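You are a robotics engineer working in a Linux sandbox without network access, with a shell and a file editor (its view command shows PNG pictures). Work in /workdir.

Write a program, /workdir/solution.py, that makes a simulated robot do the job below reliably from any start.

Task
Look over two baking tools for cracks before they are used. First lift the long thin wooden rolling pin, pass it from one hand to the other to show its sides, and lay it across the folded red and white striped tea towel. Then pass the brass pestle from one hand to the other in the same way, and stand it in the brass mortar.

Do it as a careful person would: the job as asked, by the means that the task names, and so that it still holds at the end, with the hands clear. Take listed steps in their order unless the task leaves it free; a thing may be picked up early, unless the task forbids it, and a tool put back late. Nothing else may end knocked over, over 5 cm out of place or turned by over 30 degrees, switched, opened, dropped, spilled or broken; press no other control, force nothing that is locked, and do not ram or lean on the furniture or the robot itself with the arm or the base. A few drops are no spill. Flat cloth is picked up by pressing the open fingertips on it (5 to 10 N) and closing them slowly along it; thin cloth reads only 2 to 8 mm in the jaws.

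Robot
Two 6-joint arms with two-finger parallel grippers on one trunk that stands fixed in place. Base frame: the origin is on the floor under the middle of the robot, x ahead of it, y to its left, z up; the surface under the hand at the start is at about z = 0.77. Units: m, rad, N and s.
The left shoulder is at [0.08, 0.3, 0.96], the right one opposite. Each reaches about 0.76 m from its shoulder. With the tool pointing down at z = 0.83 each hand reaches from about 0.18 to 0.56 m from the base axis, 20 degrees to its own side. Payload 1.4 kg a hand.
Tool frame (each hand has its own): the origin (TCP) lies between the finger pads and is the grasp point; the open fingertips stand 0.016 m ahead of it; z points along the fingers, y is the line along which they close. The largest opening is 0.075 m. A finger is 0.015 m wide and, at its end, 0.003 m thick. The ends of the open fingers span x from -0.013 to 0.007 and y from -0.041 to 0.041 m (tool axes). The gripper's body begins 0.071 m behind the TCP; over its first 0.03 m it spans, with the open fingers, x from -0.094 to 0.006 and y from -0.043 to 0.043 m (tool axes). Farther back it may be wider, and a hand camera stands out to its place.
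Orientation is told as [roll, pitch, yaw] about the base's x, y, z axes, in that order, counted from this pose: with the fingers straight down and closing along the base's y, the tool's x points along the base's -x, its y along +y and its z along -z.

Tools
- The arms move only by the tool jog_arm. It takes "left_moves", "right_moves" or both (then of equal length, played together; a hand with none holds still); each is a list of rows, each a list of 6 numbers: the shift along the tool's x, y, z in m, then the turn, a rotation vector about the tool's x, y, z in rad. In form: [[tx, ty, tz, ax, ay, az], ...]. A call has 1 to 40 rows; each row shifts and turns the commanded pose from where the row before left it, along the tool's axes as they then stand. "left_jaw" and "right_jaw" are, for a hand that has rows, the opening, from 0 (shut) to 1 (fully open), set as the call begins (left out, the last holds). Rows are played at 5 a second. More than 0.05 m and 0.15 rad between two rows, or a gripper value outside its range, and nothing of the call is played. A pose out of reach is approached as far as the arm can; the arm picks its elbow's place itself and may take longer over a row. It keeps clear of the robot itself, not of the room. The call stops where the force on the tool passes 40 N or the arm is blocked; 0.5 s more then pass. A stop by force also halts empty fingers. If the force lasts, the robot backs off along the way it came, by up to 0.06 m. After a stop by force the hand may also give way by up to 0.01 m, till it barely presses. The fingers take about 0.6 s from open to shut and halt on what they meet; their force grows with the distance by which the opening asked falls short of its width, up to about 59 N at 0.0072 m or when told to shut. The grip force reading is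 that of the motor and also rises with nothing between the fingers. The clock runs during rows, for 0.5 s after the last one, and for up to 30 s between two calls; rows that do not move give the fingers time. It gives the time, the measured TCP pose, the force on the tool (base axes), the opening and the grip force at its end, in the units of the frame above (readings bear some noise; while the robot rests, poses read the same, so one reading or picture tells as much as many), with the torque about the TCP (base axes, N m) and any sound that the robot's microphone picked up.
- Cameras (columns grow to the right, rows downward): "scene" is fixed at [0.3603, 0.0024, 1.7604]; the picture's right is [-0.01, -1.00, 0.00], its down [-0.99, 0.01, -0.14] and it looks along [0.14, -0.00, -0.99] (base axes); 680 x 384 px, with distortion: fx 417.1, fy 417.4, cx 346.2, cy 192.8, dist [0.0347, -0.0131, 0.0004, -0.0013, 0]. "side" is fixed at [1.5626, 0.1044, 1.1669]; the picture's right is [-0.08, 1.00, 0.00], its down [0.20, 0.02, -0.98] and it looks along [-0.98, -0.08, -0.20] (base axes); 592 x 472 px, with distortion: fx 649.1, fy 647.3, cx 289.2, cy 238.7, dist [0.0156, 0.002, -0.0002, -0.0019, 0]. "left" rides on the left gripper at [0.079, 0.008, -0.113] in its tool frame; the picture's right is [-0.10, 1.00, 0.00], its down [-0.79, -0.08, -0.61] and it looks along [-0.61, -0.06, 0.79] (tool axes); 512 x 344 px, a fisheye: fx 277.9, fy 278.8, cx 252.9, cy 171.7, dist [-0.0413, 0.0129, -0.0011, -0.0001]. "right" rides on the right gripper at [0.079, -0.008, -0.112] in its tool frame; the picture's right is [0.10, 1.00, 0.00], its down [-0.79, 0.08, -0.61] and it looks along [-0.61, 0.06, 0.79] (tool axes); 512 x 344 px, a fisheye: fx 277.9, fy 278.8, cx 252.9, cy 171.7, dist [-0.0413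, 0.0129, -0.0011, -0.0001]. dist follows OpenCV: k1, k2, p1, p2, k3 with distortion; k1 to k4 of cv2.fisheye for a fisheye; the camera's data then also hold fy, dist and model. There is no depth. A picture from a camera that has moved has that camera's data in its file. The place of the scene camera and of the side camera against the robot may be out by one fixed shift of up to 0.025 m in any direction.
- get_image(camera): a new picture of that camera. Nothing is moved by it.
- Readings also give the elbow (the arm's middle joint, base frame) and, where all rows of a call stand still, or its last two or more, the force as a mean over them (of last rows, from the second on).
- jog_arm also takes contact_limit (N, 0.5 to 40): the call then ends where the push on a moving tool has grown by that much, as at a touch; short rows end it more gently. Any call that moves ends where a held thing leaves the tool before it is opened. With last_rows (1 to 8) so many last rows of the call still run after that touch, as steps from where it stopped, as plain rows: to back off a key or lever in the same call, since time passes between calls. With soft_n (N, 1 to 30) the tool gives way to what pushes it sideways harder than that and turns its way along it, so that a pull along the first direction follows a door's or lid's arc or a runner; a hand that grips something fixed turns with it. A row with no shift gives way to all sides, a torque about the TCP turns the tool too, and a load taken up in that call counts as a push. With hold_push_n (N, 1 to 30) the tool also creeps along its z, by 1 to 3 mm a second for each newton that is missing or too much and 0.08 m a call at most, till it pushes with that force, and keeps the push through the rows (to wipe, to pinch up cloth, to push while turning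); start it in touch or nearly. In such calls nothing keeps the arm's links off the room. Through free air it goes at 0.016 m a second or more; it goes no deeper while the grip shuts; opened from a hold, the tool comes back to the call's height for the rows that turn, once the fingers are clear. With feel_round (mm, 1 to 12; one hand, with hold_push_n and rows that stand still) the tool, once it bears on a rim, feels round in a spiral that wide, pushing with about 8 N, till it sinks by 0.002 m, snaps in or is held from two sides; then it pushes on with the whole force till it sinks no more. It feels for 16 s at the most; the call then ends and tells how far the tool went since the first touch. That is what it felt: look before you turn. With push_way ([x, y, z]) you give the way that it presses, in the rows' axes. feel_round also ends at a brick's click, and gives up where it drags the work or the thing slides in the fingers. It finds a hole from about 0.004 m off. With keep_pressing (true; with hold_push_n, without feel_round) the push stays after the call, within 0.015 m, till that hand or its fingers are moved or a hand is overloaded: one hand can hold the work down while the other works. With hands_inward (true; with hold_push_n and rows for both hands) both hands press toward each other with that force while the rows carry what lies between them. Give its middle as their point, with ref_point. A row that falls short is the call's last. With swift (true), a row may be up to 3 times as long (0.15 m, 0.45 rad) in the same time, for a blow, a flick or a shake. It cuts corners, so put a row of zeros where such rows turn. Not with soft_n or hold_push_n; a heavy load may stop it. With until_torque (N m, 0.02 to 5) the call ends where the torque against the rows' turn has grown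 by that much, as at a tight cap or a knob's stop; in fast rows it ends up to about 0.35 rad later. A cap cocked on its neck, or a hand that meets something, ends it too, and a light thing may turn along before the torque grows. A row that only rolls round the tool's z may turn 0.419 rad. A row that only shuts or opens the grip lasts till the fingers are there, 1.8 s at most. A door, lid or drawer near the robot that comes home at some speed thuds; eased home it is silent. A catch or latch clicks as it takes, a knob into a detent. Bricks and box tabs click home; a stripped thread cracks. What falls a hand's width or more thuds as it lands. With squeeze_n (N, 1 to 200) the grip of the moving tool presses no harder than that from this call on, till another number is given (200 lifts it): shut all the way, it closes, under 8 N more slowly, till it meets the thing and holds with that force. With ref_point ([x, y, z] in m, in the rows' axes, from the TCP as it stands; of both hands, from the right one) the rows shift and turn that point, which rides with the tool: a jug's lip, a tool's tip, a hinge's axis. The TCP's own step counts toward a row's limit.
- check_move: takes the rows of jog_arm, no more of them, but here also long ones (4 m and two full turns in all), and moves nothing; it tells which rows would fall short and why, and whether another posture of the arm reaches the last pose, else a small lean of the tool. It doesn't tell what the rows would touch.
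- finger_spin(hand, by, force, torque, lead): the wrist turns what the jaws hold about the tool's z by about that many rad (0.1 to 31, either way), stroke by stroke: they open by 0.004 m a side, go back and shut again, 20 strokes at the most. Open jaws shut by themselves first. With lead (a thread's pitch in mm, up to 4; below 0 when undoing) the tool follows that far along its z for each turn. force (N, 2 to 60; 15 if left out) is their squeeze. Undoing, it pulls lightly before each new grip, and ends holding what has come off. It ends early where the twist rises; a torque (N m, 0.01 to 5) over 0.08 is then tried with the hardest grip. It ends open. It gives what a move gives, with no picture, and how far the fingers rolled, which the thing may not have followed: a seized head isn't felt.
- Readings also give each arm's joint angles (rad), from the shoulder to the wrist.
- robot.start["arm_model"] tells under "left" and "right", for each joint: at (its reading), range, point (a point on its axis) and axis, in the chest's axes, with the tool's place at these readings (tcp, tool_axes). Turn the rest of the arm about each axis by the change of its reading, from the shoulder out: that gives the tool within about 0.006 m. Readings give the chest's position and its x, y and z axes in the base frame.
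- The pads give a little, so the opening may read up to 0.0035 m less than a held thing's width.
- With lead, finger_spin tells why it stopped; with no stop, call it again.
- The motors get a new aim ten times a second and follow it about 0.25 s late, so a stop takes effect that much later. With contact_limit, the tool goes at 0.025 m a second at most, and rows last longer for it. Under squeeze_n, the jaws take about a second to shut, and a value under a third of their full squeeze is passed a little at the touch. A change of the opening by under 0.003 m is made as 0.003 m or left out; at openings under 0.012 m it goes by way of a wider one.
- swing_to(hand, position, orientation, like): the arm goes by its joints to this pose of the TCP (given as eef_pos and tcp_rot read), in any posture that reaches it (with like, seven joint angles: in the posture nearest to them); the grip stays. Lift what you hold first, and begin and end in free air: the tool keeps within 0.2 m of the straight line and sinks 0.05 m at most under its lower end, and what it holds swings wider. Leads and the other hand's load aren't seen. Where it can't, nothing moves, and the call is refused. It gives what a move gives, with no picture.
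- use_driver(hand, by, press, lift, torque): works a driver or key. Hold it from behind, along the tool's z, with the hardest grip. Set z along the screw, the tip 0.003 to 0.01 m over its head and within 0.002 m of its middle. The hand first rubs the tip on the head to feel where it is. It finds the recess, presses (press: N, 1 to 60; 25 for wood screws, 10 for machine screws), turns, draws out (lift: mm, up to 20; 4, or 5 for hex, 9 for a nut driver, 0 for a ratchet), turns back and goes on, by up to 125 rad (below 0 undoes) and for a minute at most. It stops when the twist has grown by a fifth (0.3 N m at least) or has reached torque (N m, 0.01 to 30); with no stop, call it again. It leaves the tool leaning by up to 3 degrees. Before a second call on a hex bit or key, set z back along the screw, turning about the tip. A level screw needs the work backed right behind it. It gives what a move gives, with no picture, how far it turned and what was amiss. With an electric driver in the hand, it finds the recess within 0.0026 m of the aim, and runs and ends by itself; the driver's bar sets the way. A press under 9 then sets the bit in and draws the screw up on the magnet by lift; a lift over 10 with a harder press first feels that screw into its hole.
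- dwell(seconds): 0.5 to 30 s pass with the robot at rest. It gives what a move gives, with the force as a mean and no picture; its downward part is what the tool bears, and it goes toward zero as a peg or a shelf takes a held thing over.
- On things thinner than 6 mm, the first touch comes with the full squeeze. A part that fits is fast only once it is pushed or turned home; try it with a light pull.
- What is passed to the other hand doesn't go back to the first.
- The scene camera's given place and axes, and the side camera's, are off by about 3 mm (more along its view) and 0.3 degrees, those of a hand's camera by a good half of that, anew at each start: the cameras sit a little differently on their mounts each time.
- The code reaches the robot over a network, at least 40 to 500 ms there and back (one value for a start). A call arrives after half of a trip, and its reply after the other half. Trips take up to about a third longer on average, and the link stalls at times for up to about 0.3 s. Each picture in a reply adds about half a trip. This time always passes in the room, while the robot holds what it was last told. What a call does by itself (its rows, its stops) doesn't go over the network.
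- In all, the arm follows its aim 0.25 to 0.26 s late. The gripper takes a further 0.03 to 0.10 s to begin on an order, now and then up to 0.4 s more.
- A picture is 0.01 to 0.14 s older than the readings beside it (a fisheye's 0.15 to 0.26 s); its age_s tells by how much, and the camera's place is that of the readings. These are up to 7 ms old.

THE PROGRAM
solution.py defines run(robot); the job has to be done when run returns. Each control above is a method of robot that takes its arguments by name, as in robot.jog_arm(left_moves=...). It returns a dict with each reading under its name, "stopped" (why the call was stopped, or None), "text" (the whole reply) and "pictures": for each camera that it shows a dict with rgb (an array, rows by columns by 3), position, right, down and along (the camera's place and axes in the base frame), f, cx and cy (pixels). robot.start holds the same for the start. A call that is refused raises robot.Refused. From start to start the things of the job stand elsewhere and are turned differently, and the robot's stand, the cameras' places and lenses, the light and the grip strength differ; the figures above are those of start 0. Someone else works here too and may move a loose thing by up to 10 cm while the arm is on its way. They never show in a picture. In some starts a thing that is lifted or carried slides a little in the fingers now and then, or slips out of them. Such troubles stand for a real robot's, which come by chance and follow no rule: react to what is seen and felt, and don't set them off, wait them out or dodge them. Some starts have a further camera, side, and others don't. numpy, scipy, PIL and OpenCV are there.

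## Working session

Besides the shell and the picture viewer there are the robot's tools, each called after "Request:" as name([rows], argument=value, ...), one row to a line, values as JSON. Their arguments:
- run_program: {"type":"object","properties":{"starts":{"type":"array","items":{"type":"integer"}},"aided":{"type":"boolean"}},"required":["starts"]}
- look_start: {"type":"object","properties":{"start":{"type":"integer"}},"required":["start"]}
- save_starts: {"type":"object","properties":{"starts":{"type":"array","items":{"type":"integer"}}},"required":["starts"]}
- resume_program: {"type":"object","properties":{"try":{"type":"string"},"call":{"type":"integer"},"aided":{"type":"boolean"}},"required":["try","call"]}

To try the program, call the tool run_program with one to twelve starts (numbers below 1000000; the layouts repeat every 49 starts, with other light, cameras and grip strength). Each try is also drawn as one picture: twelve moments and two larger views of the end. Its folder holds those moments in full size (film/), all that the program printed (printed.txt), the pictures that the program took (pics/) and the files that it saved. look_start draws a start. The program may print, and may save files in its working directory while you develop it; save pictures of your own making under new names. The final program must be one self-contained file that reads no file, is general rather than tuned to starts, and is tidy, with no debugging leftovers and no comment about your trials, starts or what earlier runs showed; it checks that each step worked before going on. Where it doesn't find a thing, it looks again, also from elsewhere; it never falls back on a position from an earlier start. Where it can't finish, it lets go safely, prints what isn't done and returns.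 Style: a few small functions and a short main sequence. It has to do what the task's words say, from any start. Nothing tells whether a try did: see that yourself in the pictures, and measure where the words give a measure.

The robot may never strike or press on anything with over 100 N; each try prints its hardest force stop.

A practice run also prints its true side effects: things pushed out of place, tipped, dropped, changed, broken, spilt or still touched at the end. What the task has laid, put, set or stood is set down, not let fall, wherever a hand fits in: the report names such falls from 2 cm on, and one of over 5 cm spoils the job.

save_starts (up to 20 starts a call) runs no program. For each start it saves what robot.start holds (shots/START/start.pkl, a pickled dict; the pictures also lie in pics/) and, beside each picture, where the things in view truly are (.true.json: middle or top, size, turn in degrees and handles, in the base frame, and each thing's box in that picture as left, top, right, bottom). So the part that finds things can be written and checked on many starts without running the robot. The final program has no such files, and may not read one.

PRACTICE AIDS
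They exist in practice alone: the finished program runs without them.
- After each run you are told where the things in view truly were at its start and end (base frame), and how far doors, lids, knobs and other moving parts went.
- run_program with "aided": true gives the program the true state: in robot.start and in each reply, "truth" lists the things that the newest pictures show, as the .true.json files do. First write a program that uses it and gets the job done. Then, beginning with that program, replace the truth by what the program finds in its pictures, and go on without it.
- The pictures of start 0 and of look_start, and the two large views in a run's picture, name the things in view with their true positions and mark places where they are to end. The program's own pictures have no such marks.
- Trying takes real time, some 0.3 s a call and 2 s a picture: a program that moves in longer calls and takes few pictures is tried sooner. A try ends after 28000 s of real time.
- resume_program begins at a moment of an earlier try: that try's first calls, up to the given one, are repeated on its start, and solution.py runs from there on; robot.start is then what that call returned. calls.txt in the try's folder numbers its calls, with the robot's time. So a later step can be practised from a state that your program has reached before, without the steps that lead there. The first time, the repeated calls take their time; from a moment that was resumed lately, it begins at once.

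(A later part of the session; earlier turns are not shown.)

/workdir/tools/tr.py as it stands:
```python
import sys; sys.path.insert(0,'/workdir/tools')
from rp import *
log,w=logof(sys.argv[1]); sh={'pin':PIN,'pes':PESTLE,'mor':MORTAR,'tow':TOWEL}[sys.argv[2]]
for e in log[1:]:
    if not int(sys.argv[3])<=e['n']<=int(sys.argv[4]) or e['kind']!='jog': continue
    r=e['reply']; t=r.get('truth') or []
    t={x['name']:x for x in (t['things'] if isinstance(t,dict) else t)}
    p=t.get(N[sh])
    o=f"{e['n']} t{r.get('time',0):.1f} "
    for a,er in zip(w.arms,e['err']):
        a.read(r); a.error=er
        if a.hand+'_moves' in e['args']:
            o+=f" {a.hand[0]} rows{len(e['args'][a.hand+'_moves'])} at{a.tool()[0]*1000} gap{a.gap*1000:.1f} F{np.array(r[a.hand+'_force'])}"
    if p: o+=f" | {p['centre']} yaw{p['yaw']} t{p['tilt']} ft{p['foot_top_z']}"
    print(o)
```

Request:
run_program(starts=[10000,10002,19996,19998,20007,20027,20032,20045,20047,20056,20076,20096], aided=true)

```text
start 10000: the program ran to its end; ended at 207 s after 80 calls; force stops 0; side effects: none; picture: runs/028_start10000/film.png
truly, at the start (base frame, m): thin rolling pin middle [0.48, 0.039, 0.781], turned -133.0 degrees; folded tea towel middle [0.66, -0.07, 0.778], turned -173.0 degrees; brass pestle middle [0.432, 0.135, 0.784], turned 135.0 degrees; brass mortar middle [0.536, 0.21, 0.808], turned 135.0 degrees; tea glass middle [0.382, 0.382, 0.813], turned 135.0 degrees; garlic clove middle [0.521, 0.324, 0.777], turned -105.0 degrees; tea glass middle [0.304, 0.431, 0.813], turned 135.0 degrees; garlic clove middle [0.546, 0.3, 0.777], turned -125.0 degrees; garlic clove middle [0.571, 0.276, 0.777], turned -145.0 degrees; juice jug middle [0.53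, 0.461, 0.815], turned -165.0 degrees; pomegranate half middle [0.438, 0.566, 0.792], turned 135.0 degrees; tea saucer middle [0.219, 0.516, 0.778], turned 169.0 degrees; ground coffee pot middle [0.693, 0.382, 0.795], turned -45.0 degrees; pomegranate half middle [0.368, 0.615, 0.792], turned 135.0 degrees; pomegranate half middle [0.509, 0.622, 0.792], turned 135.0 degrees; pomegranate half middle [0.435, 0.668, 0.792], turned 135.0 degrees
truly, at the end (base frame, m): thin rolling pin middle [0.656, -0.073, 0.797], turned -170.0 degrees; folded tea towel middle [0.66, -0.07, 0.778], turned -173.0 degrees; brass pestle middle [0.527, 0.209, 0.865], turned 59.0 degrees; brass mortar middle [0.536, 0.21, 0.808], turned 135.0 degrees; tea glass middle [0.304, 0.431, 0.813], turned 135.0 degrees; tea glass middle [0.382, 0.382, 0.813], turned 135.0 degrees; tea saucer middle [0.219, 0.516, 0.778], turned 169.0 degrees; pomegranate half middle [0.438, 0.566, 0.792], turned 135.0 degrees; pomegranate half middle [0.368, 0.615, 0.792], turned 135.0 degrees; juice jug middle [0.53, 0.461, 0.815], turned -165.0 degrees; garlic clove middle [0.521, 0.324, 0.777], turned -105.0 degrees; coffee cup middle [0.118, 0.591, 0.796], turned -165.0 degrees; garlic clove middle [0.546, 0.3, 0.777], turned -125.0 degrees; walnut middle [0.247, 0.686, 0.785], turned -150.0 degrees; pomegranate half middle [0.435, 0.668, 0.792], turned 135.0 degrees; garlic clove middle [0.571, 0.276, 0.777], turned -145.0 degrees
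calls 80 time 205.7 cpu 57

start 10002: the program ran to its end; ended at 218 s after 88 calls; force stops 0; side effects: none; picture: runs/028_start10002/film.png
truly, at the start (base frame, m): thin rolling pin middle [0.538, -0.052, 0.781], turned 122.0 degrees; folded tea towel middle [0.467, -0.264, 0.778], turned -114.0 degrees; brass pestle middle [0.7, 0.063, 0.784], turned 45.0 degrees; brass mortar middle [0.776, -0.041, 0.808], turned 45.0 degrees; side stand middle [4.015, 1.568, 0.36], turned -45.0 degrees; paste bowl middle [0.566, -0.495, 0.795], turned 45.0 degrees; sponge middle [0.269, -0.552, 0.786]; red pepper middle [0.403, -0.607, 0.789], turned 50.0 degrees; bean pot middle [0.721, -0.396, 0.8], turned 45.0 degrees; red pepper middle [0.437, -0.64, 0.789], turned 47.0 degrees; red pepper middle [0.349, -0.66, 0.789], turned 44.0 degrees; enamel tray middle [0.41, -0.668, 0.78], turned 45.0 degrees; red pepper middle [0.47, -0.675, 0.789], turned 47.0 degrees; red pepper middle [0.385, -0.693, 0.789], turned 44.0 degrees; tea spoon middle [0.735, -0.538, 0.772], turned 45.0 degrees; small steel bowl middle [0.82, -0.297, 0.79], turned 45.0 degrees
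truly, at the end (base frame, m): thin rolling pin middle [0.466, -0.257, 0.797], turned -25.0 degrees; folded tea towel middle [0.467, -0.265, 0.778], turned -114.0 degrees; brass pestle middle [0.744, -0.046, 0.848], turned -30.0 degrees; brass mortar middle [0.776, -0.04, 0.808], turned 46.0 degrees; side stand middle [4.015, 1.568, 0.36], turned -45.0 degrees; sponge middle [0.269, -0.552, 0.786]; red pepper middle [0.403, -0.607, 0.789], turned 50.0 degrees; red pepper middle [0.349, -0.66, 0.789], turned 44.0 degrees; red pepper middle [0.437, -0.64, 0.789], turned 47.0 degrees; paste bowl middle [0.566, -0.495, 0.795], turned 45.0 degrees; enamel tray middle [0.41, -0.668, 0.78], turned 45.0 degrees; red pepper middle [0.385, -0.693, 0.789], turned 44.0 degrees; red pepper middle [0.47, -0.675, 0.789], turned 47.0 degrees; red pepper middle [0.419, -0.727, 0.789], turned 39.0 degrees
calls 88 time 216.8 cpu 55

start 19996: the program ran to its end; ended at 194 s after 77 calls; force stops 0; side effects: none; picture: runs/028_start19996/film.png
truly, at the start (base frame, m): thin rolling pin middle [0.48, 0.039, 0.781], turned -133.0 degrees; folded tea towel middle [0.66, -0.07, 0.778], turned -173.0 degrees; brass pestle middle [0.432, 0.135, 0.784], turned 135.0 degrees; brass mortar middle [0.536, 0.21, 0.808], turned 135.0 degrees; side stand middle [-1.073, 3.449, 0.36], turned 45.0 degrees; tea glass middle [0.382, 0.382, 0.813], turned 135.0 degrees; garlic clove middle [0.521, 0.324, 0.777], turned -105.0 degrees; tea glass middle [0.304, 0.431, 0.813], turned 135.0 degrees; garlic clove middle [0.546, 0.3, 0.777], turned -125.0 degrees; garlic clove middle [0.571, 0.276, 0.777], turned -145.0 degrees; juice jug middle [0.53, 0.461, 0.815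], turned -165.0 degrees; pomegranate half middle [0.438, 0.566, 0.792], turned 135.0 degrees; tea saucer middle [0.219, 0.516, 0.778], turned 169.0 degrees; ground coffee pot middle [0.693, 0.382, 0.795], turned -45.0 degrees; pomegranate half middle [0.368, 0.615, 0.792], turned 135.0 degrees; pomegranate half middle [0.509, 0.622, 0.792], turned 135.0 degrees
truly, at the end (base frame, m): thin rolling pin middle [0.654, -0.064, 0.797], turned -169.0 degrees; folded tea towel middle [0.66, -0.07, 0.778], turned -173.0 degrees; brass pestle middle [0.527, 0.208, 0.865], turned 61.0 degrees; brass mortar middle [0.536, 0.21, 0.808], turned 135.0 degrees; side stand middle [-1.073, 3.449, 0.36], turned 45.0 degrees; tea glass middle [0.304, 0.431, 0.813], turned 135.0 degrees; tea glass middle [0.382, 0.382, 0.813], turned 135.0 degrees; tea saucer middle [0.219, 0.516, 0.778], turned 169.0 degrees; pomegranate half middle [0.438, 0.566, 0.792], turned 135.0 degrees; pomegranate half middle [0.368, 0.615, 0.792], turned 135.0 degrees; juice jug middle [0.53, 0.461, 0.815], turned -165.0 degrees; garlic clove middle [0.521, 0.324, 0.777], turned -105.0 degrees; garlic clove middle [0.546, 0.3, 0.777], turned -125.0 degrees; walnut middle [0.247, 0.686, 0.785], turned -150.0 degrees; pomegranate half middle [0.435, 0.668, 0.792], turned 135.0 degrees; garlic clove middle [0.571, 0.276, 0.777], turned -145.0 degrees
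calls 77 time 193.5 cpu 56

start 19998: the program ran to its end; ended at 278 s after 117 calls; force stops 0; side effects: none; picture: runs/028_start19998/film.png
truly, at the start (base frame, m): thin rolling pin middle [0.538, -0.052, 0.781], turned 122.0 degrees; folded tea towel middle [0.467, -0.264, 0.778], turned -114.0 degrees; brass pestle middle [0.7, 0.063, 0.784], turned 45.0 degrees; brass mortar middle [0.776, -0.041, 0.808], turned 45.0 degrees; side stand middle [4.015, 1.568, 0.36], turned -45.0 degrees; paste bowl middle [0.566, -0.495, 0.795], turned 45.0 degrees; sponge middle [0.269, -0.552, 0.786]; red pepper middle [0.403, -0.607, 0.789], turned 50.0 degrees; bean pot middle [0.721, -0.396, 0.8], turned 45.0 degrees; red pepper middle [0.437, -0.64, 0.789], turned 47.0 degrees; red pepper middle [0.349, -0.66, 0.789], turned 44.0 degrees; enamel tray middle [0.41, -0.668, 0.78], turned 45.0 degrees; red pepper middle [0.47, -0.675, 0.789], turned 47.0 degrees; red pepper middle [0.385, -0.693, 0.789], turned 44.0 degrees; tea spoon middle [0.735, -0.538, 0.772], turned 45.0 degrees; small steel bowl middle [0.82, -0.297, 0.79], turned 45.0 degrees
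truly, at the end (base frame, m): thin rolling pin middle [0.431, -0.329, 0.797], turned -19.0 degrees; folded tea towel middle [0.436, -0.344, 0.778], turned -110.0 degrees; brass pestle middle [0.763, -0.044, 0.865], turned -45.0 degrees; brass mortar middle [0.776, -0.041, 0.808], turned 45.0 degrees; side stand middle [4.015, 1.568, 0.36], turned -45.0 degrees; sponge middle [0.269, -0.552, 0.786]; red pepper middle [0.403, -0.607, 0.789], turned 50.0 degrees; red pepper middle [0.349, -0.66, 0.789], turned 44.0 degrees; red pepper middle [0.437, -0.64, 0.789], turned 47.0 degrees; paste bowl middle [0.566, -0.495, 0.795], turned 45.0 degrees; enamel tray middle [0.41, -0.668, 0.78], turned 45.0 degrees; red pepper middle [0.385, -0.693, 0.789], turned 44.0 degrees; red pepper middle [0.47, -0.675, 0.789], turned 47.0 degrees; red pepper middle [0.419, -0.727, 0.789], turned 39.0 degrees
[20] Trouble: the rolling pin slipped out of the left hand
[53] Trouble: the tea towel is no longer where it was
calls 117 time 277.0 cpu 76

start 20007: the program ran to its end; ended at 224 s after 86 calls; force stops 0; side effects: none; picture: runs/028_start20007/film.png
truly, at the start (base frame, m): thin rolling pin middle [0.536, 0.03, 0.781], turned 45.0 degrees; folded tea towel middle [0.479, -0.263, 0.778], turned -165.0 degrees; brass pestle middle [0.701, 0.063, 0.784], turned 45.0 degrees; brass mortar middle [0.776, -0.041, 0.808], turned 45.0 degrees; side stand middle [4.015, 1.568, 0.36], turned -45.0 degrees; paste bowl middle [0.566, -0.495, 0.795], turned 45.0 degrees; sponge middle [0.269, -0.552, 0.786]; red pepper middle [0.403, -0.607, 0.789], turned 50.0 degrees; bean pot middle [0.721, -0.396, 0.8], turned 45.0 degrees; red pepper middle [0.437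, -0.64, 0.789], turned 47.0 degrees; red pepper middle [0.349, -0.66, 0.789], turned 44.0 degrees; enamel tray middle [0.41, -0.668, 0.78], turned 45.0 degrees; red pepper middle [0.47, -0.675, 0.789], turned 47.0 degrees; red pepper middle [0.385, -0.693, 0.789], turned 44.0 degrees; tea spoon middle [0.735, -0.538, 0.772], turned 45.0 degrees; small steel bowl middle [0.82, -0.297, 0.79], turned 45.0 degrees
truly, at the end (base frame, m): thin rolling pin middle [0.478, -0.259, 0.797], turned -165.0 degrees; folded tea towel middle [0.479, -0.263, 0.778], turned -165.0 degrees; brass pestle middle [0.779, -0.045, 0.865], turned -43.0 degrees; brass mortar middle [0.776, -0.041, 0.808], turned 45.0 degrees; side stand middle [4.015, 1.568, 0.36], turned -45.0 degrees; sponge middle [0.269, -0.552, 0.786]; red pepper middle [0.403, -0.607, 0.789], turned 50.0 degrees; red pepper middle [0.349, -0.66, 0.789], turned 44.0 degrees; red pepper middle [0.437, -0.64, 0.789], turned 47.0 degrees; paste bowl middle [0.566, -0.495, 0.795], turned 45.0 degrees; enamel tray middle [0.41, -0.668, 0.78], turned 45.0 degrees; red pepper middle [0.385, -0.693, 0.789], turned 44.0 degrees; red pepper middle [0.47, -0.675, 0.789], turned 47.0 degrees; red pepper middle [0.419, -0.727, 0.789], turned 39.0 degrees
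calls 86 time 222.2 cpu 54

start 20027: the program ran to its end; ended at 209 s after 82 calls; force stops 0; side effects: none; picture: runs/028_start20027/film.png
truly, at the start (base frame, m): thin rolling pin middle [0.458, 0.0, 0.781], turned 90.0 degrees; folded tea towel middle [0.631, -0.274, 0.778], turned -118.0 degrees; brass pestle middle [0.551, 0.14, 0.784], turned 90.0 degrees; brass mortar middle [0.756, 0.004, 0.808], turned 160.0 degrees; tea glass middle [0.69, 0.35, 0.813], turned 90.0 degrees; tea glass middle [0.67, 0.44, 0.813], turned 90.0 degrees; garlic clove middle [0.748, 0.211, 0.777], turned -150.0 degrees; garlic clove middle [0.748, 0.176, 0.777], turned -170.0 degrees; tea saucer middle [0.67, 0.56, 0.778], turned 124.0 degrees; garlic clove middle [0.749, 0.142, 0.777], turned 170.0 degrees; sponge middle [0.68, -0.6, 0.786]
truly, at the end (base frame, m): thin rolling pin middle [0.623, -0.271, 0.797], turned -40.0 degrees; folded tea towel middle [0.631, -0.274, 0.778], turned -118.0 degrees; brass pestle middle [0.759, 0.002, 0.865], turned -52.0 degrees; brass mortar middle [0.756, 0.004, 0.808], turned 160.0 degrees; side stand middle [1.83, 3.548, 0.36], turned 0.0 degrees; tea glass middle [0.67, 0.44, 0.813], turned 90.0 degrees; tea glass middle [0.69, 0.35, 0.813], turned 90.0 degrees
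truly, parts that move: coffee mill crank turns from 0 (shut) to 360 (open) degrees: -0 at the start, -0 to -0 on the way, -0 at the end
calls 82 time 207.7 cpu 55

start 20032: the program ran to its end; ended at 208 s after 85 calls; force stops 0; side effects: none; picture: runs/028_start20032/film.png
truly, at the start (base frame, m): thin rolling pin middle [0.541, -0.018, 0.781], turned 133.0 degrees; folded tea towel middle [0.47, -0.155, 0.778], turned 65.0 degrees; brass pestle middle [0.665, 0.099, 0.784], turned 45.0 degrees; brass mortar middle [0.741, -0.005, 0.808], turned 45.0 degrees; side stand middle [3.98, 1.604, 0.36], turned -45.0 degrees; paste bowl middle [0.53, -0.46, 0.795], turned 45.0 degrees; sponge middle [0.233, -0.516, 0.786]; red pepper middle [0.368, -0.571, 0.789], turned 50.0 degrees; bean pot middle [0.686, -0.361, 0.8], turned 45.0 degrees; red pepper middle [0.402, -0.605, 0.789], turned 47.0 degrees; red pepper middle [0.314, -0.625, 0.789], turned 44.0 degrees; enamel tray middle [0.375, -0.632, 0.78], turned 45.0 degrees; red pepper middle [0.435, -0.64, 0.789], turned 47.0 degrees; red pepper middle [0.349, -0.658, 0.789], turned 44.0 degrees; tea spoon middle [0.7, -0.502, 0.772], turned 45.0 degrees; small steel bowl middle [0.785, -0.262, 0.79], turned 45.0 degrees
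truly, at the end (base frame, m): thin rolling pin middle [0.466, -0.153, 0.797], turned 150.0 degrees; folded tea towel middle [0.47, -0.155, 0.778], turned 65.0 degrees; brass pestle middle [0.741, -0.004, 0.865], turned -41.0 degrees; brass mortar middle [0.741, -0.005, 0.808], turned 45.0 degrees; side stand middle [3.98, 1.604, 0.36], turned -45.0 degrees; sponge middle [0.233, -0.516, 0.786]; red pepper middle [0.368, -0.571, 0.789], turned 50.0 degrees; red pepper middle [0.314, -0.625, 0.789], turned 44.0 degrees; red pepper middle [0.402, -0.605, 0.789], turned 47.0 degrees; paste bowl middle [0.53, -0.46, 0.795], turned 45.0 degrees; enamel tray middle [0.375, -0.632, 0.78], turned 45.0 degrees; red pepper middle [0.349, -0.658, 0.789], turned 44.0 degrees; red pepper middle [0.435, -0.64, 0.789], turned 47.0 degrees; red pepper middle [0.383, -0.692, 0.789], turned 39.0 degrees; bean pot middle [0.686, -0.361, 0.8], turned 45.0 degrees
truly, parts that move: coffee mill crank turns from 0 (shut) to 360 (open) degrees: -0 at the start, -0 to -0 on the way, -0 at the end
calls 85 time 206.5 cpu 53

start 20045: the program ran to its end; ended at 241 s after 81 calls; force stops 0; side effects: none; picture: runs/028_start20045/film.png
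truly, at the start (base frame, m): thin rolling pin middle [0.48, 0.039, 0.781], turned -133.0 degrees; folded tea towel middle [0.66, -0.07, 0.778], turned -173.0 degrees; brass pestle middle [0.432, 0.135, 0.784], turned 135.0 degrees; brass mortar middle [0.536, 0.21, 0.808], turned 135.0 degrees; tea glass middle [0.382, 0.382, 0.813], turned 135.0 degrees; garlic clove middle [0.521, 0.324, 0.777], turned -105.0 degrees; tea glass middle [0.304, 0.431, 0.813], turned 135.0 degrees; garlic clove middle [0.546, 0.3, 0.777], turned -125.0 degrees; garlic clove middle [0.571, 0.276, 0.777], turned -145.0 degrees; juice jug middle [0.53, 0.461, 0.815], turned -165.0 degrees; pomegranate half middle [0.438, 0.566, 0.792], turned 135.0 degrees; tea saucer middle [0.219, 0.516, 0.778], turned 169.0 degrees; ground coffee pot middle [0.693, 0.382, 0.795], turned -45.0 degrees; pomegranate half middle [0.368, 0.615, 0.792], turned 135.0 degrees; pomegranate half middle [0.509, 0.622, 0.792], turned 135.0 degrees; pomegranate half middle [0.435, 0.668, 0.792], turned 135.0 degrees
truly, at the end (base frame, m): thin rolling pin middle [0.657, -0.073, 0.797], turned -170.0 degrees; folded tea towel middle [0.66, -0.07, 0.778], turned -173.0 degrees; brass pestle middle [0.531, 0.207, 0.865], turned 58.0 degrees; brass mortar middle [0.536, 0.21, 0.808], turned 135.0 degrees; tea glass middle [0.304, 0.431, 0.813], turned 135.0 degrees; tea glass middle [0.382, 0.382, 0.813], turned 135.0 degrees; tea saucer middle [0.219, 0.516, 0.778], turned 169.0 degrees; pomegranate half middle [0.438, 0.566, 0.792], turned 135.0 degrees; pomegranate half middle [0.368, 0.615, 0.792], turned 135.0 degrees; juice jug middle [0.53, 0.461, 0.815], turned -165.0 degrees; garlic clove middle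 [0.521, 0.324, 0.777], turned -105.0 degrees; coffee cup middle [0.118, 0.591, 0.796], turned -165.0 degrees; garlic clove middle [0.546, 0.3, 0.777], turned -125.0 degrees; walnut middle [0.247, 0.686, 0.785], turned -150.0 degrees; pomegranate half middle [0.435, 0.668, 0.792], turned 135.0 degrees; garlic clove middle [0.571, 0.276, 0.777], turned -145.0 degrees
calls 81 time 238.9 cpu 59

start 20047: the program ran to its end; ended at 225 s after 87 calls; force stops 0; side effects: none; picture: runs/028_start20047/film.png
truly, at the start (base frame, m): thin rolling pin middle [0.538, -0.052, 0.781], turned 122.0 degrees; folded tea towel middle [0.467, -0.264, 0.778], turned -114.0 degrees; brass pestle middle [0.7, 0.063, 0.784], turned 45.0 degrees; brass mortar middle [0.776, -0.041, 0.808], turned 45.0 degrees; side stand middle [4.015, 1.568, 0.36], turned -45.0 degrees; paste bowl middle [0.566, -0.495, 0.795], turned 45.0 degrees; sponge middle [0.269, -0.552, 0.786]; red pepper middle [0.403, -0.607, 0.789], turned 50.0 degrees; bean pot middle [0.721, -0.396, 0.8], turned 45.0 degrees; red pepper middle [0.437, -0.64, 0.789], turned 47.0 degrees; red pepper middle [0.349, -0.66, 0.789], turned 44.0 degrees; enamel tray middle [0.41, -0.668, 0.78], turned 45.0 degrees; red pepper middle [0.47, -0.675, 0.789], turned 47.0 degrees; red pepper middle [0.385, -0.693, 0.789], turned 44.0 degrees; tea spoon middle [0.735, -0.538, 0.772], turned 45.0 degrees; small steel bowl middle [0.82, -0.297, 0.79], turned 45.0 degrees
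truly, at the end (base frame, m): thin rolling pin middle [0.461, -0.261, 0.797], turned -25.0 degrees; folded tea towel middle [0.467, -0.264, 0.778], turned -114.0 degrees; brass pestle middle [0.743, -0.045, 0.848], turned -53.0 degrees; brass mortar middle [0.776, -0.04, 0.808], turned 45.0 degrees; side stand middle [4.015, 1.568, 0.36], turned -45.0 degrees; sponge middle [0.269, -0.552, 0.786]; red pepper middle [0.403, -0.607, 0.789], turned 50.0 degrees; red pepper middle [0.349, -0.66, 0.789], turned 44.0 degrees; red pepper middle [0.437, -0.64, 0.789], turned 47.0 degrees; paste bowl middle [0.566, -0.495, 0.795], turned 45.0 degrees; enamel tray middle [0.41, -0.668, 0.78], turned 45.0 degrees; red pepper middle [0.385, -0.693, 0.789], turned 44.0 degrees; red pepper middle [0.47, -0.675, 0.789], turned 47.0 degrees; red pepper middle [0.419, -0.727, 0.789], turned 39.0 degrees
calls 87 time 223.2 cpu 56

start 20056: the program ran to its end; ended at 217 s after 80 calls; force stops 0; side effects: none; picture: runs/028_start20056/film.png
truly, at the start (base frame, m): thin rolling pin middle [0.536, 0.03, 0.781], turned 45.0 degrees; folded tea towel middle [0.479, -0.263, 0.778], turned -165.0 degrees; brass pestle middle [0.701, 0.063, 0.784], turned 45.0 degrees; brass mortar middle [0.776, -0.041, 0.808], turned 45.0 degrees; side stand middle [4.015, 1.568, 0.36], turned -45.0 degrees; paste bowl middle [0.566, -0.495, 0.795], turned 45.0 degrees; sponge middle [0.269, -0.552, 0.786]; red pepper middle [0.403, -0.607, 0.789], turned 50.0 degrees; bean pot middle [0.721, -0.396, 0.8], turned 45.0 degrees; red pepper middle [0.437, -0.64, 0.789], turned 47.0 degrees; red pepper middle [0.349, -0.66, 0.789], turned 44.0 degrees; enamel tray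 middle [0.41, -0.668, 0.78], turned 45.0 degrees; red pepper middle [0.47, -0.675, 0.789], turned 47.0 degrees; red pepper middle [0.385, -0.693, 0.789], turned 44.0 degrees; tea spoon middle [0.735, -0.538, 0.772], turned 45.0 degrees; small steel bowl middle [0.82, -0.297, 0.79], turned 45.0 degrees
truly, at the end (base frame, m): thin rolling pin middle [0.482, -0.263, 0.797], turned -165.0 degrees; folded tea towel middle [0.48, -0.263, 0.778], turned -165.0 degrees; brass pestle middle [0.776, -0.043, 0.865], turned -48.0 degrees; brass mortar middle [0.776, -0.041, 0.808], turned 45.0 degrees; side stand middle [4.015, 1.568, 0.36], turned -45.0 degrees; sponge middle [0.269, -0.552, 0.786]; red pepper middle [0.403, -0.607, 0.789], turned 50.0 degrees; red pepper middle [0.349, -0.66, 0.789], turned 44.0 degrees; red pepper middle [0.437, -0.64, 0.789], turned 47.0 degrees; paste bowl middle [0.566, -0.495, 0.795], turned 45.0 degrees; enamel tray middle [0.41, -0.668, 0.78], turned 45.0 degrees; red pepper middle [0.385, -0.693, 0.789], turned 44.0 degrees; red pepper middle [0.47, -0.675, 0.789], turned 47.0 degrees; red pepper middle [0.419, -0.727, 0.789], turned 39.0 degrees
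calls 80 time 215.4 cpu 53

start 20076: the program ran to its end; ended at 209 s after 86 calls; force stops 0; side effects: none; picture: runs/028_start20076/film.png
truly, at the start (base frame, m): thin rolling pin middle [0.458, 0.0, 0.781], turned 90.0 degrees; folded tea towel middle [0.631, -0.274, 0.778], turned -118.0 degrees; brass pestle middle [0.551, 0.14, 0.784], turned 90.0 degrees; brass mortar middle [0.756, 0.004, 0.808], turned 160.0 degrees; tea glass middle [0.69, 0.35, 0.813], turned 90.0 degrees; tea glass middle [0.67, 0.44, 0.813], turned 90.0 degrees; garlic clove middle [0.748, 0.211, 0.777], turned -150.0 degrees; garlic clove middle [0.748, 0.176, 0.777], turned -170.0 degrees; tea saucer middle [0.67, 0.56, 0.778], turned 124.0 degrees; garlic clove middle [0.749, 0.142, 0.777], turned 170.0 degrees; sponge middle [0.68, -0.6, 0.786]
truly, at the end (base frame, m): thin rolling pin middle [0.624, -0.268, 0.797], turned -39.0 degrees; folded tea towel middle [0.631, -0.274, 0.778], turned -118.0 degrees; brass pestle middle [0.757, 0.006, 0.865], turned -48.0 degrees; brass mortar middle [0.756, 0.004, 0.808], turned 160.0 degrees; side stand middle [1.83, 3.548, 0.36], turned 0.0 degrees; tea glass middle [0.67, 0.44, 0.813], turned 90.0 degrees; tea glass middle [0.69, 0.35, 0.813], turned 90.0 degrees
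calls 86 time 208.6 cpu 55

start 20096: the program ran to its end; ended at 210 s after 86 calls; force stops 0; side effects: none; picture: runs/028_start20096/film.png
truly, at the start (base frame, m): thin rolling pin middle [0.538, -0.052, 0.781], turned 122.0 degrees; folded tea towel middle [0.467, -0.264, 0.778], turned -114.0 degrees; brass pestle middle [0.7, 0.063, 0.784], turned 45.0 degrees; brass mortar middle [0.776, -0.041, 0.808], turned 45.0 degrees; side stand middle [4.015, 1.568, 0.36], turned -45.0 degrees; paste bowl middle [0.566, -0.495, 0.795], turned 45.0 degrees; sponge middle [0.269, -0.552, 0.786]; red pepper middle [0.403, -0.607, 0.789], turned 50.0 degrees; bean pot middle [0.721, -0.396, 0.8], turned 45.0 degrees; red pepper middle [0.437, -0.64, 0.789], turned 47.0 degrees; red pepper middle [0.349, -0.66, 0.789], turned 44.0 degrees; enamel tray middle [0.41, -0.668, 0.78], turned 45.0 degrees; red pepper middle [0.47, -0.675, 0.789], turned 47.0 degrees; red pepper middle [0.385, -0.693, 0.789], turned 44.0 degrees; tea spoon middle [0.735, -0.538, 0.772], turned 45.0 degrees; small steel bowl middle [0.82, -0.297, 0.79], turned 45.0 degrees
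truly, at the end (base frame, m): thin rolling pin middle [0.464, -0.262, 0.797], turned -25.0 degrees; folded tea towel middle [0.467, -0.264, 0.778], turned -114.0 degrees; brass pestle middle [0.748, -0.048, 0.865], turned -51.0 degrees; brass mortar middle [0.776, -0.041, 0.808], turned 45.0 degrees; side stand middle [4.015, 1.568, 0.36], turned -45.0 degrees; sponge middle [0.269, -0.552, 0.786]; red pepper middle [0.403, -0.607, 0.789], turned 50.0 degrees; red pepper middle [0.349, -0.66, 0.789], turned 44.0 degrees; red pepper middle [0.437, -0.64, 0.789], turned 47.0 degrees; paste bowl middle [0.566, -0.495, 0.795], turned 45.0 degrees; enamel tray middle [0.41, -0.668, 0.78], turned 45.0 degrees; red pepper middle [0.385, -0.693, 0.789], turned 44.0 degrees; red pepper middle [0.47, -0.675, 0.789], turned 47.0 degrees; red pepper middle [0.419, -0.727, 0.789], turned 39.0 degrees
[81] Trouble: stopped in row 16 (right hand): the arm was blocked; the commanded pose is now the measured one
calls 86 time 209.1 cpu 57
```

```bash
cd /workdir; export OMP_NUM_THREADS=1; for s in 10002 20047 20096 19998; do echo == $s; grep -v "plan_route\|register\|fit " runs/028_start$s/dev.txt | cut -c1-190 | tail -15 | grep -v "check_place\|find mor"; n=$(tail -1 runs/028_start$s/calls.txt | cut -d' ' -f1); python tools/tr.py 028_start$s pes $((n-19)) $((n-4)) | cut -c1-170; done
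```

```text
== 10002
[ 62 159.0] slide right miss[-0.4 -0.1  0.7][-0.1 -0.   0. ] F[-5.1  0.3  0.1]
[ 63 160.8] clasp right gap19.1 st38 ln2.5 w1 off[-0.   0.  -0.1] pes[ 559 -169  907]h-55 s6.4 err[-0.1 -0.4  0.8] tilt84
[ 65 165.2] slide left miss[ 0.9 -0.1 -4.6][ 0.4  0.5 -0. ] F[ 0.4 -0.8 -1.8]
[ 66 169.9] plan_goal right 10.6 st38 ln2.5 w1 off[-0.   0.  -0.1]
[ 71 181.7] check_grip right gap19.1 st39 ln3.5 w1 off[ -0.8   3.2 -13.1] pes[751 -64 978]h-99 s88.9 err[-2.1 -0.1  4.5] tilt1
[ 71 181.7] plan_goal right 28.5 st39 ln3.5 w1 off[ -0.8   3.2 -13.1]
[ 74 189.6] slide right miss[-0.2  0.6 -6.9][-0.3 -0.   0. ] F[-2.1 -1.1 -1.9]
[ 78 197.2] slide right miss[-1.  -3.4 -3. ][ 0.2  0.1 -0.2] F[ 4.5  1.8 -5.1]
[ 79 201.3] touch_down miss[-0.7  0.2 -4.9] F[-2.4 -2.2  2.1] right gap19.1 st39 ln3.5 w1 off[ -0.8   3.2 -13.1] pes[761 -66 863]h-160 s85.9 err[-2.   1.  -2.1] tilt9
[ 83 208.5] slide right miss[ -3.6  -2.  -18.5][-0.8  2.3  0. ] F[-3.1 -2.4 -2.6]
72 t186.4  r rows9 at[ 769.5  -64.3 1007.5] gap19.1 F[-3.5 -1.1 -1.4] | [0.751, -0.048, 0.966] yaw-45.0 t5 ft[0.883, 1.048]
73 t188.0  r rows5 at[ 768.3  -63.4 1006.9] gap19.1 F[-6.4 -2.8 -0.2] | [0.751, -0.048, 0.965] yaw-45.0 t6 ft[0.882, 1.048]
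74 t189.6  r rows5 at[768.4 -62.3 990.4] gap19.1 F[-2.1 -1.1 -1.9] | [0.752, -0.047, 0.948] yaw-45.0 t5 ft[0.866, 1.031]
75 t192.2  r rows10 at[776.3 -63.  931.1] gap19.1 F[ 8.3  3.5 -4.5] | [0.752, -0.047, 0.896] yaw-45.0 t7 ft[0.813, 0.979]
76 t193.9  r rows6 at[770.  -64.2 917.1] gap19.1 F[-16.3  -4.8   0.9] | [0.751, -0.047, 0.878] yaw-44.0 t9 ft[0.794, 0.961]
77 t195.5  r rows5 at[774.8 -68.7 907.7] gap19.1 F[ 6.1  2.8 -2.7] | [0.754, -0.051, 0.87] yaw-44.0 t8 ft[0.786, 0.953]
78 t197.2  r rows5 at[772.  -69.8 909.6] gap19.1 F[ 4.5  1.8 -5.1] | [0.754, -0.052, 0.87] yaw-45.0 t8 ft[0.787, 0.953]
79 t201.3  r rows18 at[772.3 -66.3 902.6] gap19.1 F[-2.4 -2.2  2.1] | [0.755, -0.051, 0.865] yaw-45.0 t9 ft[0.782, 0.949]
82 t204.3  r rows5 at[772.5 -66.2 903.3] gap50.2 F[-1.6 -0.6  1.7] | [0.744, -0.046, 0.848] yaw-30.0 t46 ft[0.775, 0.92]
83 t208.5  r rows17 at[698.  -87.6 936.8] gap50.2 F[-3.1 -2.4 -2.6] | [0.744, -0.046, 0.848] yaw-30.0 t45 ft[0.775, 0.921]
84 t212.2  l rows16 at[307.8 379.5 968.1] gap74.5 F[2.2 0.6 1.3] | [0.744, -0.046, 0.848] yaw-30.0 t45 ft[0.775, 0.921]
== 20047
[ 67 182.9] check_grip right gap19.2 st44 ln3.9 w1 off[ -0.9   2.  -12.9] pes[760 -53 976]h-116 s88.5 err[-0.5 -0.8  3.6] tilt2
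[ 67 182.9] plan_goal right 27.0 st44 ln3.9 w1 off[ -0.9   2.  -12.9]
[ 72 190.0] check_grip right gap19.2 st44 ln3.6 w1 off[ -0.9   3.1 -13.5] pes[766 -56 970]h-164 s84.2 err[ 1.1 -2.8  1.1] tilt6
[ 72 190.0] plan_goal right 27.4 st44 ln3.6 w1 off[ -0.9   3.1 -13.5]
[ 73 195.0] slide right miss[ 1.1  1.6 -1.2][-0.4 -0.2  0.2] F[ 0.5  0.4 -1.5]
[ 77 202.8] slide right miss[1.6 0.1 4.5][ 0.2 -0.5 -0. ] F[ 4.   1.6 -2. ]
[ 78 206.5] touch_down miss[-0.1  1.4 -4.2] F[ 8.3  2.9 -2. ] right gap19.2 st44 ln3.6 w1 off[ -0.9   3.1 -13.5] pes[770 -51 863]h-162 s84.5 err[ 1.4  1.7 -1.6] tilt9
[ 82 214.5] slide right miss[ -5.   -3.9 -21.7][-0.7  2.6  0.1] F[-3.1 -2.1 -2. ]
68 t188.3  r rows7 at[ 775.9  -55.5 1015.4] gap19.2 F[-7.9 -3.1 -0.6] | [0.75, -0.05, 0.969] yaw-51.0 t6 ft[0.887, 1.052]
69 t190.0  l rows5 at[628.1 118.8 997.8] gap74.7 F[-6.6  1.8 -1.9] | [0.75, -0.05, 0.969] yaw-51.0 t6 ft[0.886, 1.052]
73 t195.0  r rows5 at[ 779.3  -55.2 1001.6] gap19.2 F[ 0.5  0.4 -1.5] | [0.752, -0.05, 0.954] yaw-51.0 t6 ft[0.872, 1.037]
74 t197.7  r rows10 at[781.9 -52.4 941.3] gap19.2 F[ 0.9  0.  -0.6] | [0.753, -0.051, 0.896] yaw-51.0 t7 ft[0.813, 0.979]
75 t199.4  r rows5 at[780.9 -52.7 925.9] gap19.2 F[ 1.3  0.4 -2.1] | [0.752, -0.051, 0.882] yaw-51.0 t7 ft[0.799, 0.965]
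76 t201.1  r rows5 at[778.6 -51.7 925.8] gap19.2 F[-6.7 -2.5  1.2] | [0.752, -0.051, 0.882] yaw-51.0 t8 ft[0.799, 0.965]
77 t202.8  r rows5 at[781.2 -52.5 922.4] gap19.2 F[ 4.   1.6 -2. ] | [0.753, -0.05, 0.878] yaw-51.0 t7 ft[0.795, 0.961]
78 t206.5  r rows14 at[779.6 -51.2 908.7] gap19.2 F[ 8.3  2.9 -2. ] | [0.753, -0.05, 0.865] yaw-51.0 t9 ft[0.782, 0.948]
81 t210.1  r rows5 at[779.9 -52.3 905.7] gap50.2 F[-0.6  0.6 -0.5] | [0.743, -0.045, 0.848] yaw-52.0 t45 ft[0.775, 0.921]
82 t214.5  r rows18 at[701.9 -74.8 933.3] gap50.2 F[-3.1 -2.1 -2. ] | [0.743, -0.045, 0.848] yaw-53.0 t45 ft[0.775, 0.921]
83 t218.5  l rows16 at[309.1 392.1 965.9] gap74.7 F[ 1.7  0.9 -0.2] | [0.743, -0.045, 0.848] yaw-53.0 t45 ft[0.775, 0.921]
== 20096
[ 67 173.4] plan_goal right 36.5 st40 ln5.1 w1 off[ -1.4   1.  -15.7]
[ 72 179.9] check_grip right gap19.0 st43 ln5.0 w1 off[ -1.5  -1.  -16.9] pes[734 -54 961]h-167 s84.2 err[-2.5  0.8  3.5] tilt7
[ 72 179.9] plan_goal right 36.5 st43 ln5.0 w1 off[ -1.5  -1.  -16.9]
[ 72 179.9] slide right miss[0.3 0.6 2.9][-0.7  0.3 -1.2] F[-6.6 -2.2 -1.3]
[ 76 189.8] slide right miss[-0.3 -0.2  1.3][ 0.3 -0.4  0.1] F[-4.2 -1.1 -0.2]
[ 77 192.8] touch_down miss[ 1.7  3.8 -4.3] F[ 9.1  3.4 -2. ] right gap19.2 st43 ln5.0 w1 off[ -1.5  -1.  -16.9] pes[738 -48 863]h-158 s83.2 err[ 4.1  1.9 -1.9] tilt12
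[ 81 200.5] !!  None
[ 81 200.5] Trouble: stopped in row 16 (right hand): the arm was blocked; the commanded pose is now the measured one
68 t178.2  r rows7 at[ 745.5  -48.3 1004.7] gap19.0 F[-6.9 -2.7 -1.2] | [0.751, -0.053, 0.957] yaw-53.0 t7 ft[0.874, 1.04]
69 t179.9  l rows5 at[595.7 116.8 981.4] gap74.9 F[ 2.7 -1.4 -0.7] | [0.751, -0.053, 0.957] yaw-53.0 t7 ft[0.874, 1.04]
73 t185.0  r rows10 at[748.7 -46.6 940. ] gap19.0 F[-1.   0.2 -0.8] | [0.748, -0.049, 0.895] yaw-52.0 t10 ft[0.811, 0.979]
74 t186.6  r rows5 at[747.4 -45.9 930.3] gap19.0 F[-1.8 -0.8 -1.1] | [0.749, -0.049, 0.886] yaw-51.0 t9 ft[0.803, 0.97]
75 t188.2  r rows5 at[747.4 -45.5 927.3] gap19.0 F[-2.9  0.  -1.1] | [0.749, -0.049, 0.882] yaw-51.0 t9 ft[0.799, 0.966]
76 t189.8  r rows5 at[746.4 -47.6 918.1] gap19.2 F[-4.2 -1.1 -0.2] | [0.75, -0.048, 0.873] yaw-51.0 t9 ft[0.79, 0.957]
77 t192.8  r rows12 at[748.3 -43.7 907.6] gap19.2 F[ 9.1  3.4 -2. ] | [0.748, -0.049, 0.865] yaw-51.0 t12 ft[0.781, 0.949]
80 t196.0  r rows5 at[747.7 -45.2 903.1] gap50.2 F[-0.4 -1.3  0.5] | [0.748, -0.048, 0.865] yaw-51.0 t12 ft[0.781, 0.949]
81 t200.5  r rows16 at[691.6 -65.7 944.8] gap50.2 F[-7.8 -2.9  0.5] | [0.748, -0.048, 0.865] yaw-51.0 t12 ft[0.781, 0.949]
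82 t204.3  l rows16 at[282.4 390.2 965.6] gap74.9 F[ 2.5 -0.4  1.3] | [0.748, -0.048, 0.865] yaw-51.0 t12 ft[0.781, 0.949]
== 19998
[ 97 240.2] check_grip right gap19.0 st39 ln2.1 w1 off[ -0.6   4.2 -14.1] pes[754 -51 974]h-125 s88.7 err[-1.9  0.1  5.2] tilt2
[ 97 240.2] plan_goal right 19.8 st39 ln2.1 w1 off[ -0.6   4.2 -14.1]
[102 246.2] check_grip right gap19.0 st40 ln1.9 w1 off[ -0.5   4.5 -15.7] pes[761 -54 968]h-177 s85.7 err[-1.1 -1.5  3.2] tilt5
[102 246.2] plan_goal right 21.6 st40 ln1.9 w1 off[ -0.5   4.5 -15.7]
[103 250.3] slide right miss[ 0.  -0.2  0.8][-0.8 -0.  -0.1] F[-4.5 -1.5 -1.6]
[107 257.7] slide right miss[-0.3  0.2  3.9][ 0.4 -1.1  0. ] F[-5.6 -2.  -2.3]
[108 261.3] touch_down miss[-0.2  1.3 -4. ] F[-5.5 -2.2  2. ] right gap19.0 st40 ln1.9 w1 off[ -0.5   4.5 -15.7] pes[766 -51 864]h-160 s86.4 err[ 1.4  0.4 -1.1] tilt6
[112 268.6] slide right miss[ -4.5  -2.7 -19.5][-0.7  2.1  0. ] F[-2.4 -1.  -1.1]
98 t244.6  r rows6 at[ 774.4  -55.4 1009. ] gap19.0 F[-15.   -4.7  -1.8] | [0.752, -0.049, 0.966] yaw-45.0 t5 ft[0.883, 1.048]
99 t246.2  l rows5 at[ 621.4  113.4 1003.5] gap74.5 F[ 1.1 -0.1  1.9] | [0.752, -0.049, 0.965] yaw-45.0 t5 ft[0.883, 1.048]
103 t250.3  r rows5 at[775.8 -57.8 999.5] gap19.0 F[-4.5 -1.5 -1.6] | [0.753, -0.05, 0.957] yaw-45.0 t4 ft[0.874, 1.039]
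104 t252.9  r rows10 at[782.4 -52.  933.8] gap19.0 F[ 5.8  2.  -1.7] | [0.756, -0.048, 0.893] yaw-45.0 t5 ft[0.81, 0.976]
105 t254.5  r rows5 at[779.1 -52.7 919.6] gap19.0 F[-7.4 -3.4 -1.1] | [0.754, -0.049, 0.88] yaw-46.0 t6 ft[0.797, 0.963]
106 t256.1  r rows5 at[781.4 -52.4 918.2] gap19.0 F[ 2.6  0.8 -1.3] | [0.755, -0.048, 0.878] yaw-46.0 t5 ft[0.795, 0.96]
107 t257.7  r rows5 at[780.  -53.  917.9] gap19.0 F[-5.6 -2.  -2.3] | [0.754, -0.049, 0.877] yaw-46.0 t6 ft[0.795, 0.96]
108 t261.3  r rows15 at[780.1 -51.9 905. ] gap19.0 F[-5.5 -2.2  2. ] | [0.755, -0.048, 0.865] yaw-45.0 t6 ft[0.783, 0.948]
111 t264.3  r rows5 at[780.3 -52.  904.4] gap50.2 F[-3.7 -0.7  0.7] | [0.762, -0.044, 0.865] yaw-45.0 t0 ft[0.784, 0.946]
112 t268.6  r rows18 at[695.1 -74.4 919.7] gap50.2 F[-2.4 -1.  -1.1] | [0.763, -0.044, 0.865] yaw-45.0 t0 ft[0.784, 0.946]
113 t272.4  l rows16 at[306.3 388.7 961.6] gap74.5 F[3.3 0.7 1.2] | [0.763, -0.044, 0.865] yaw-45.0 t0 ft[0.784, 0.946]
```

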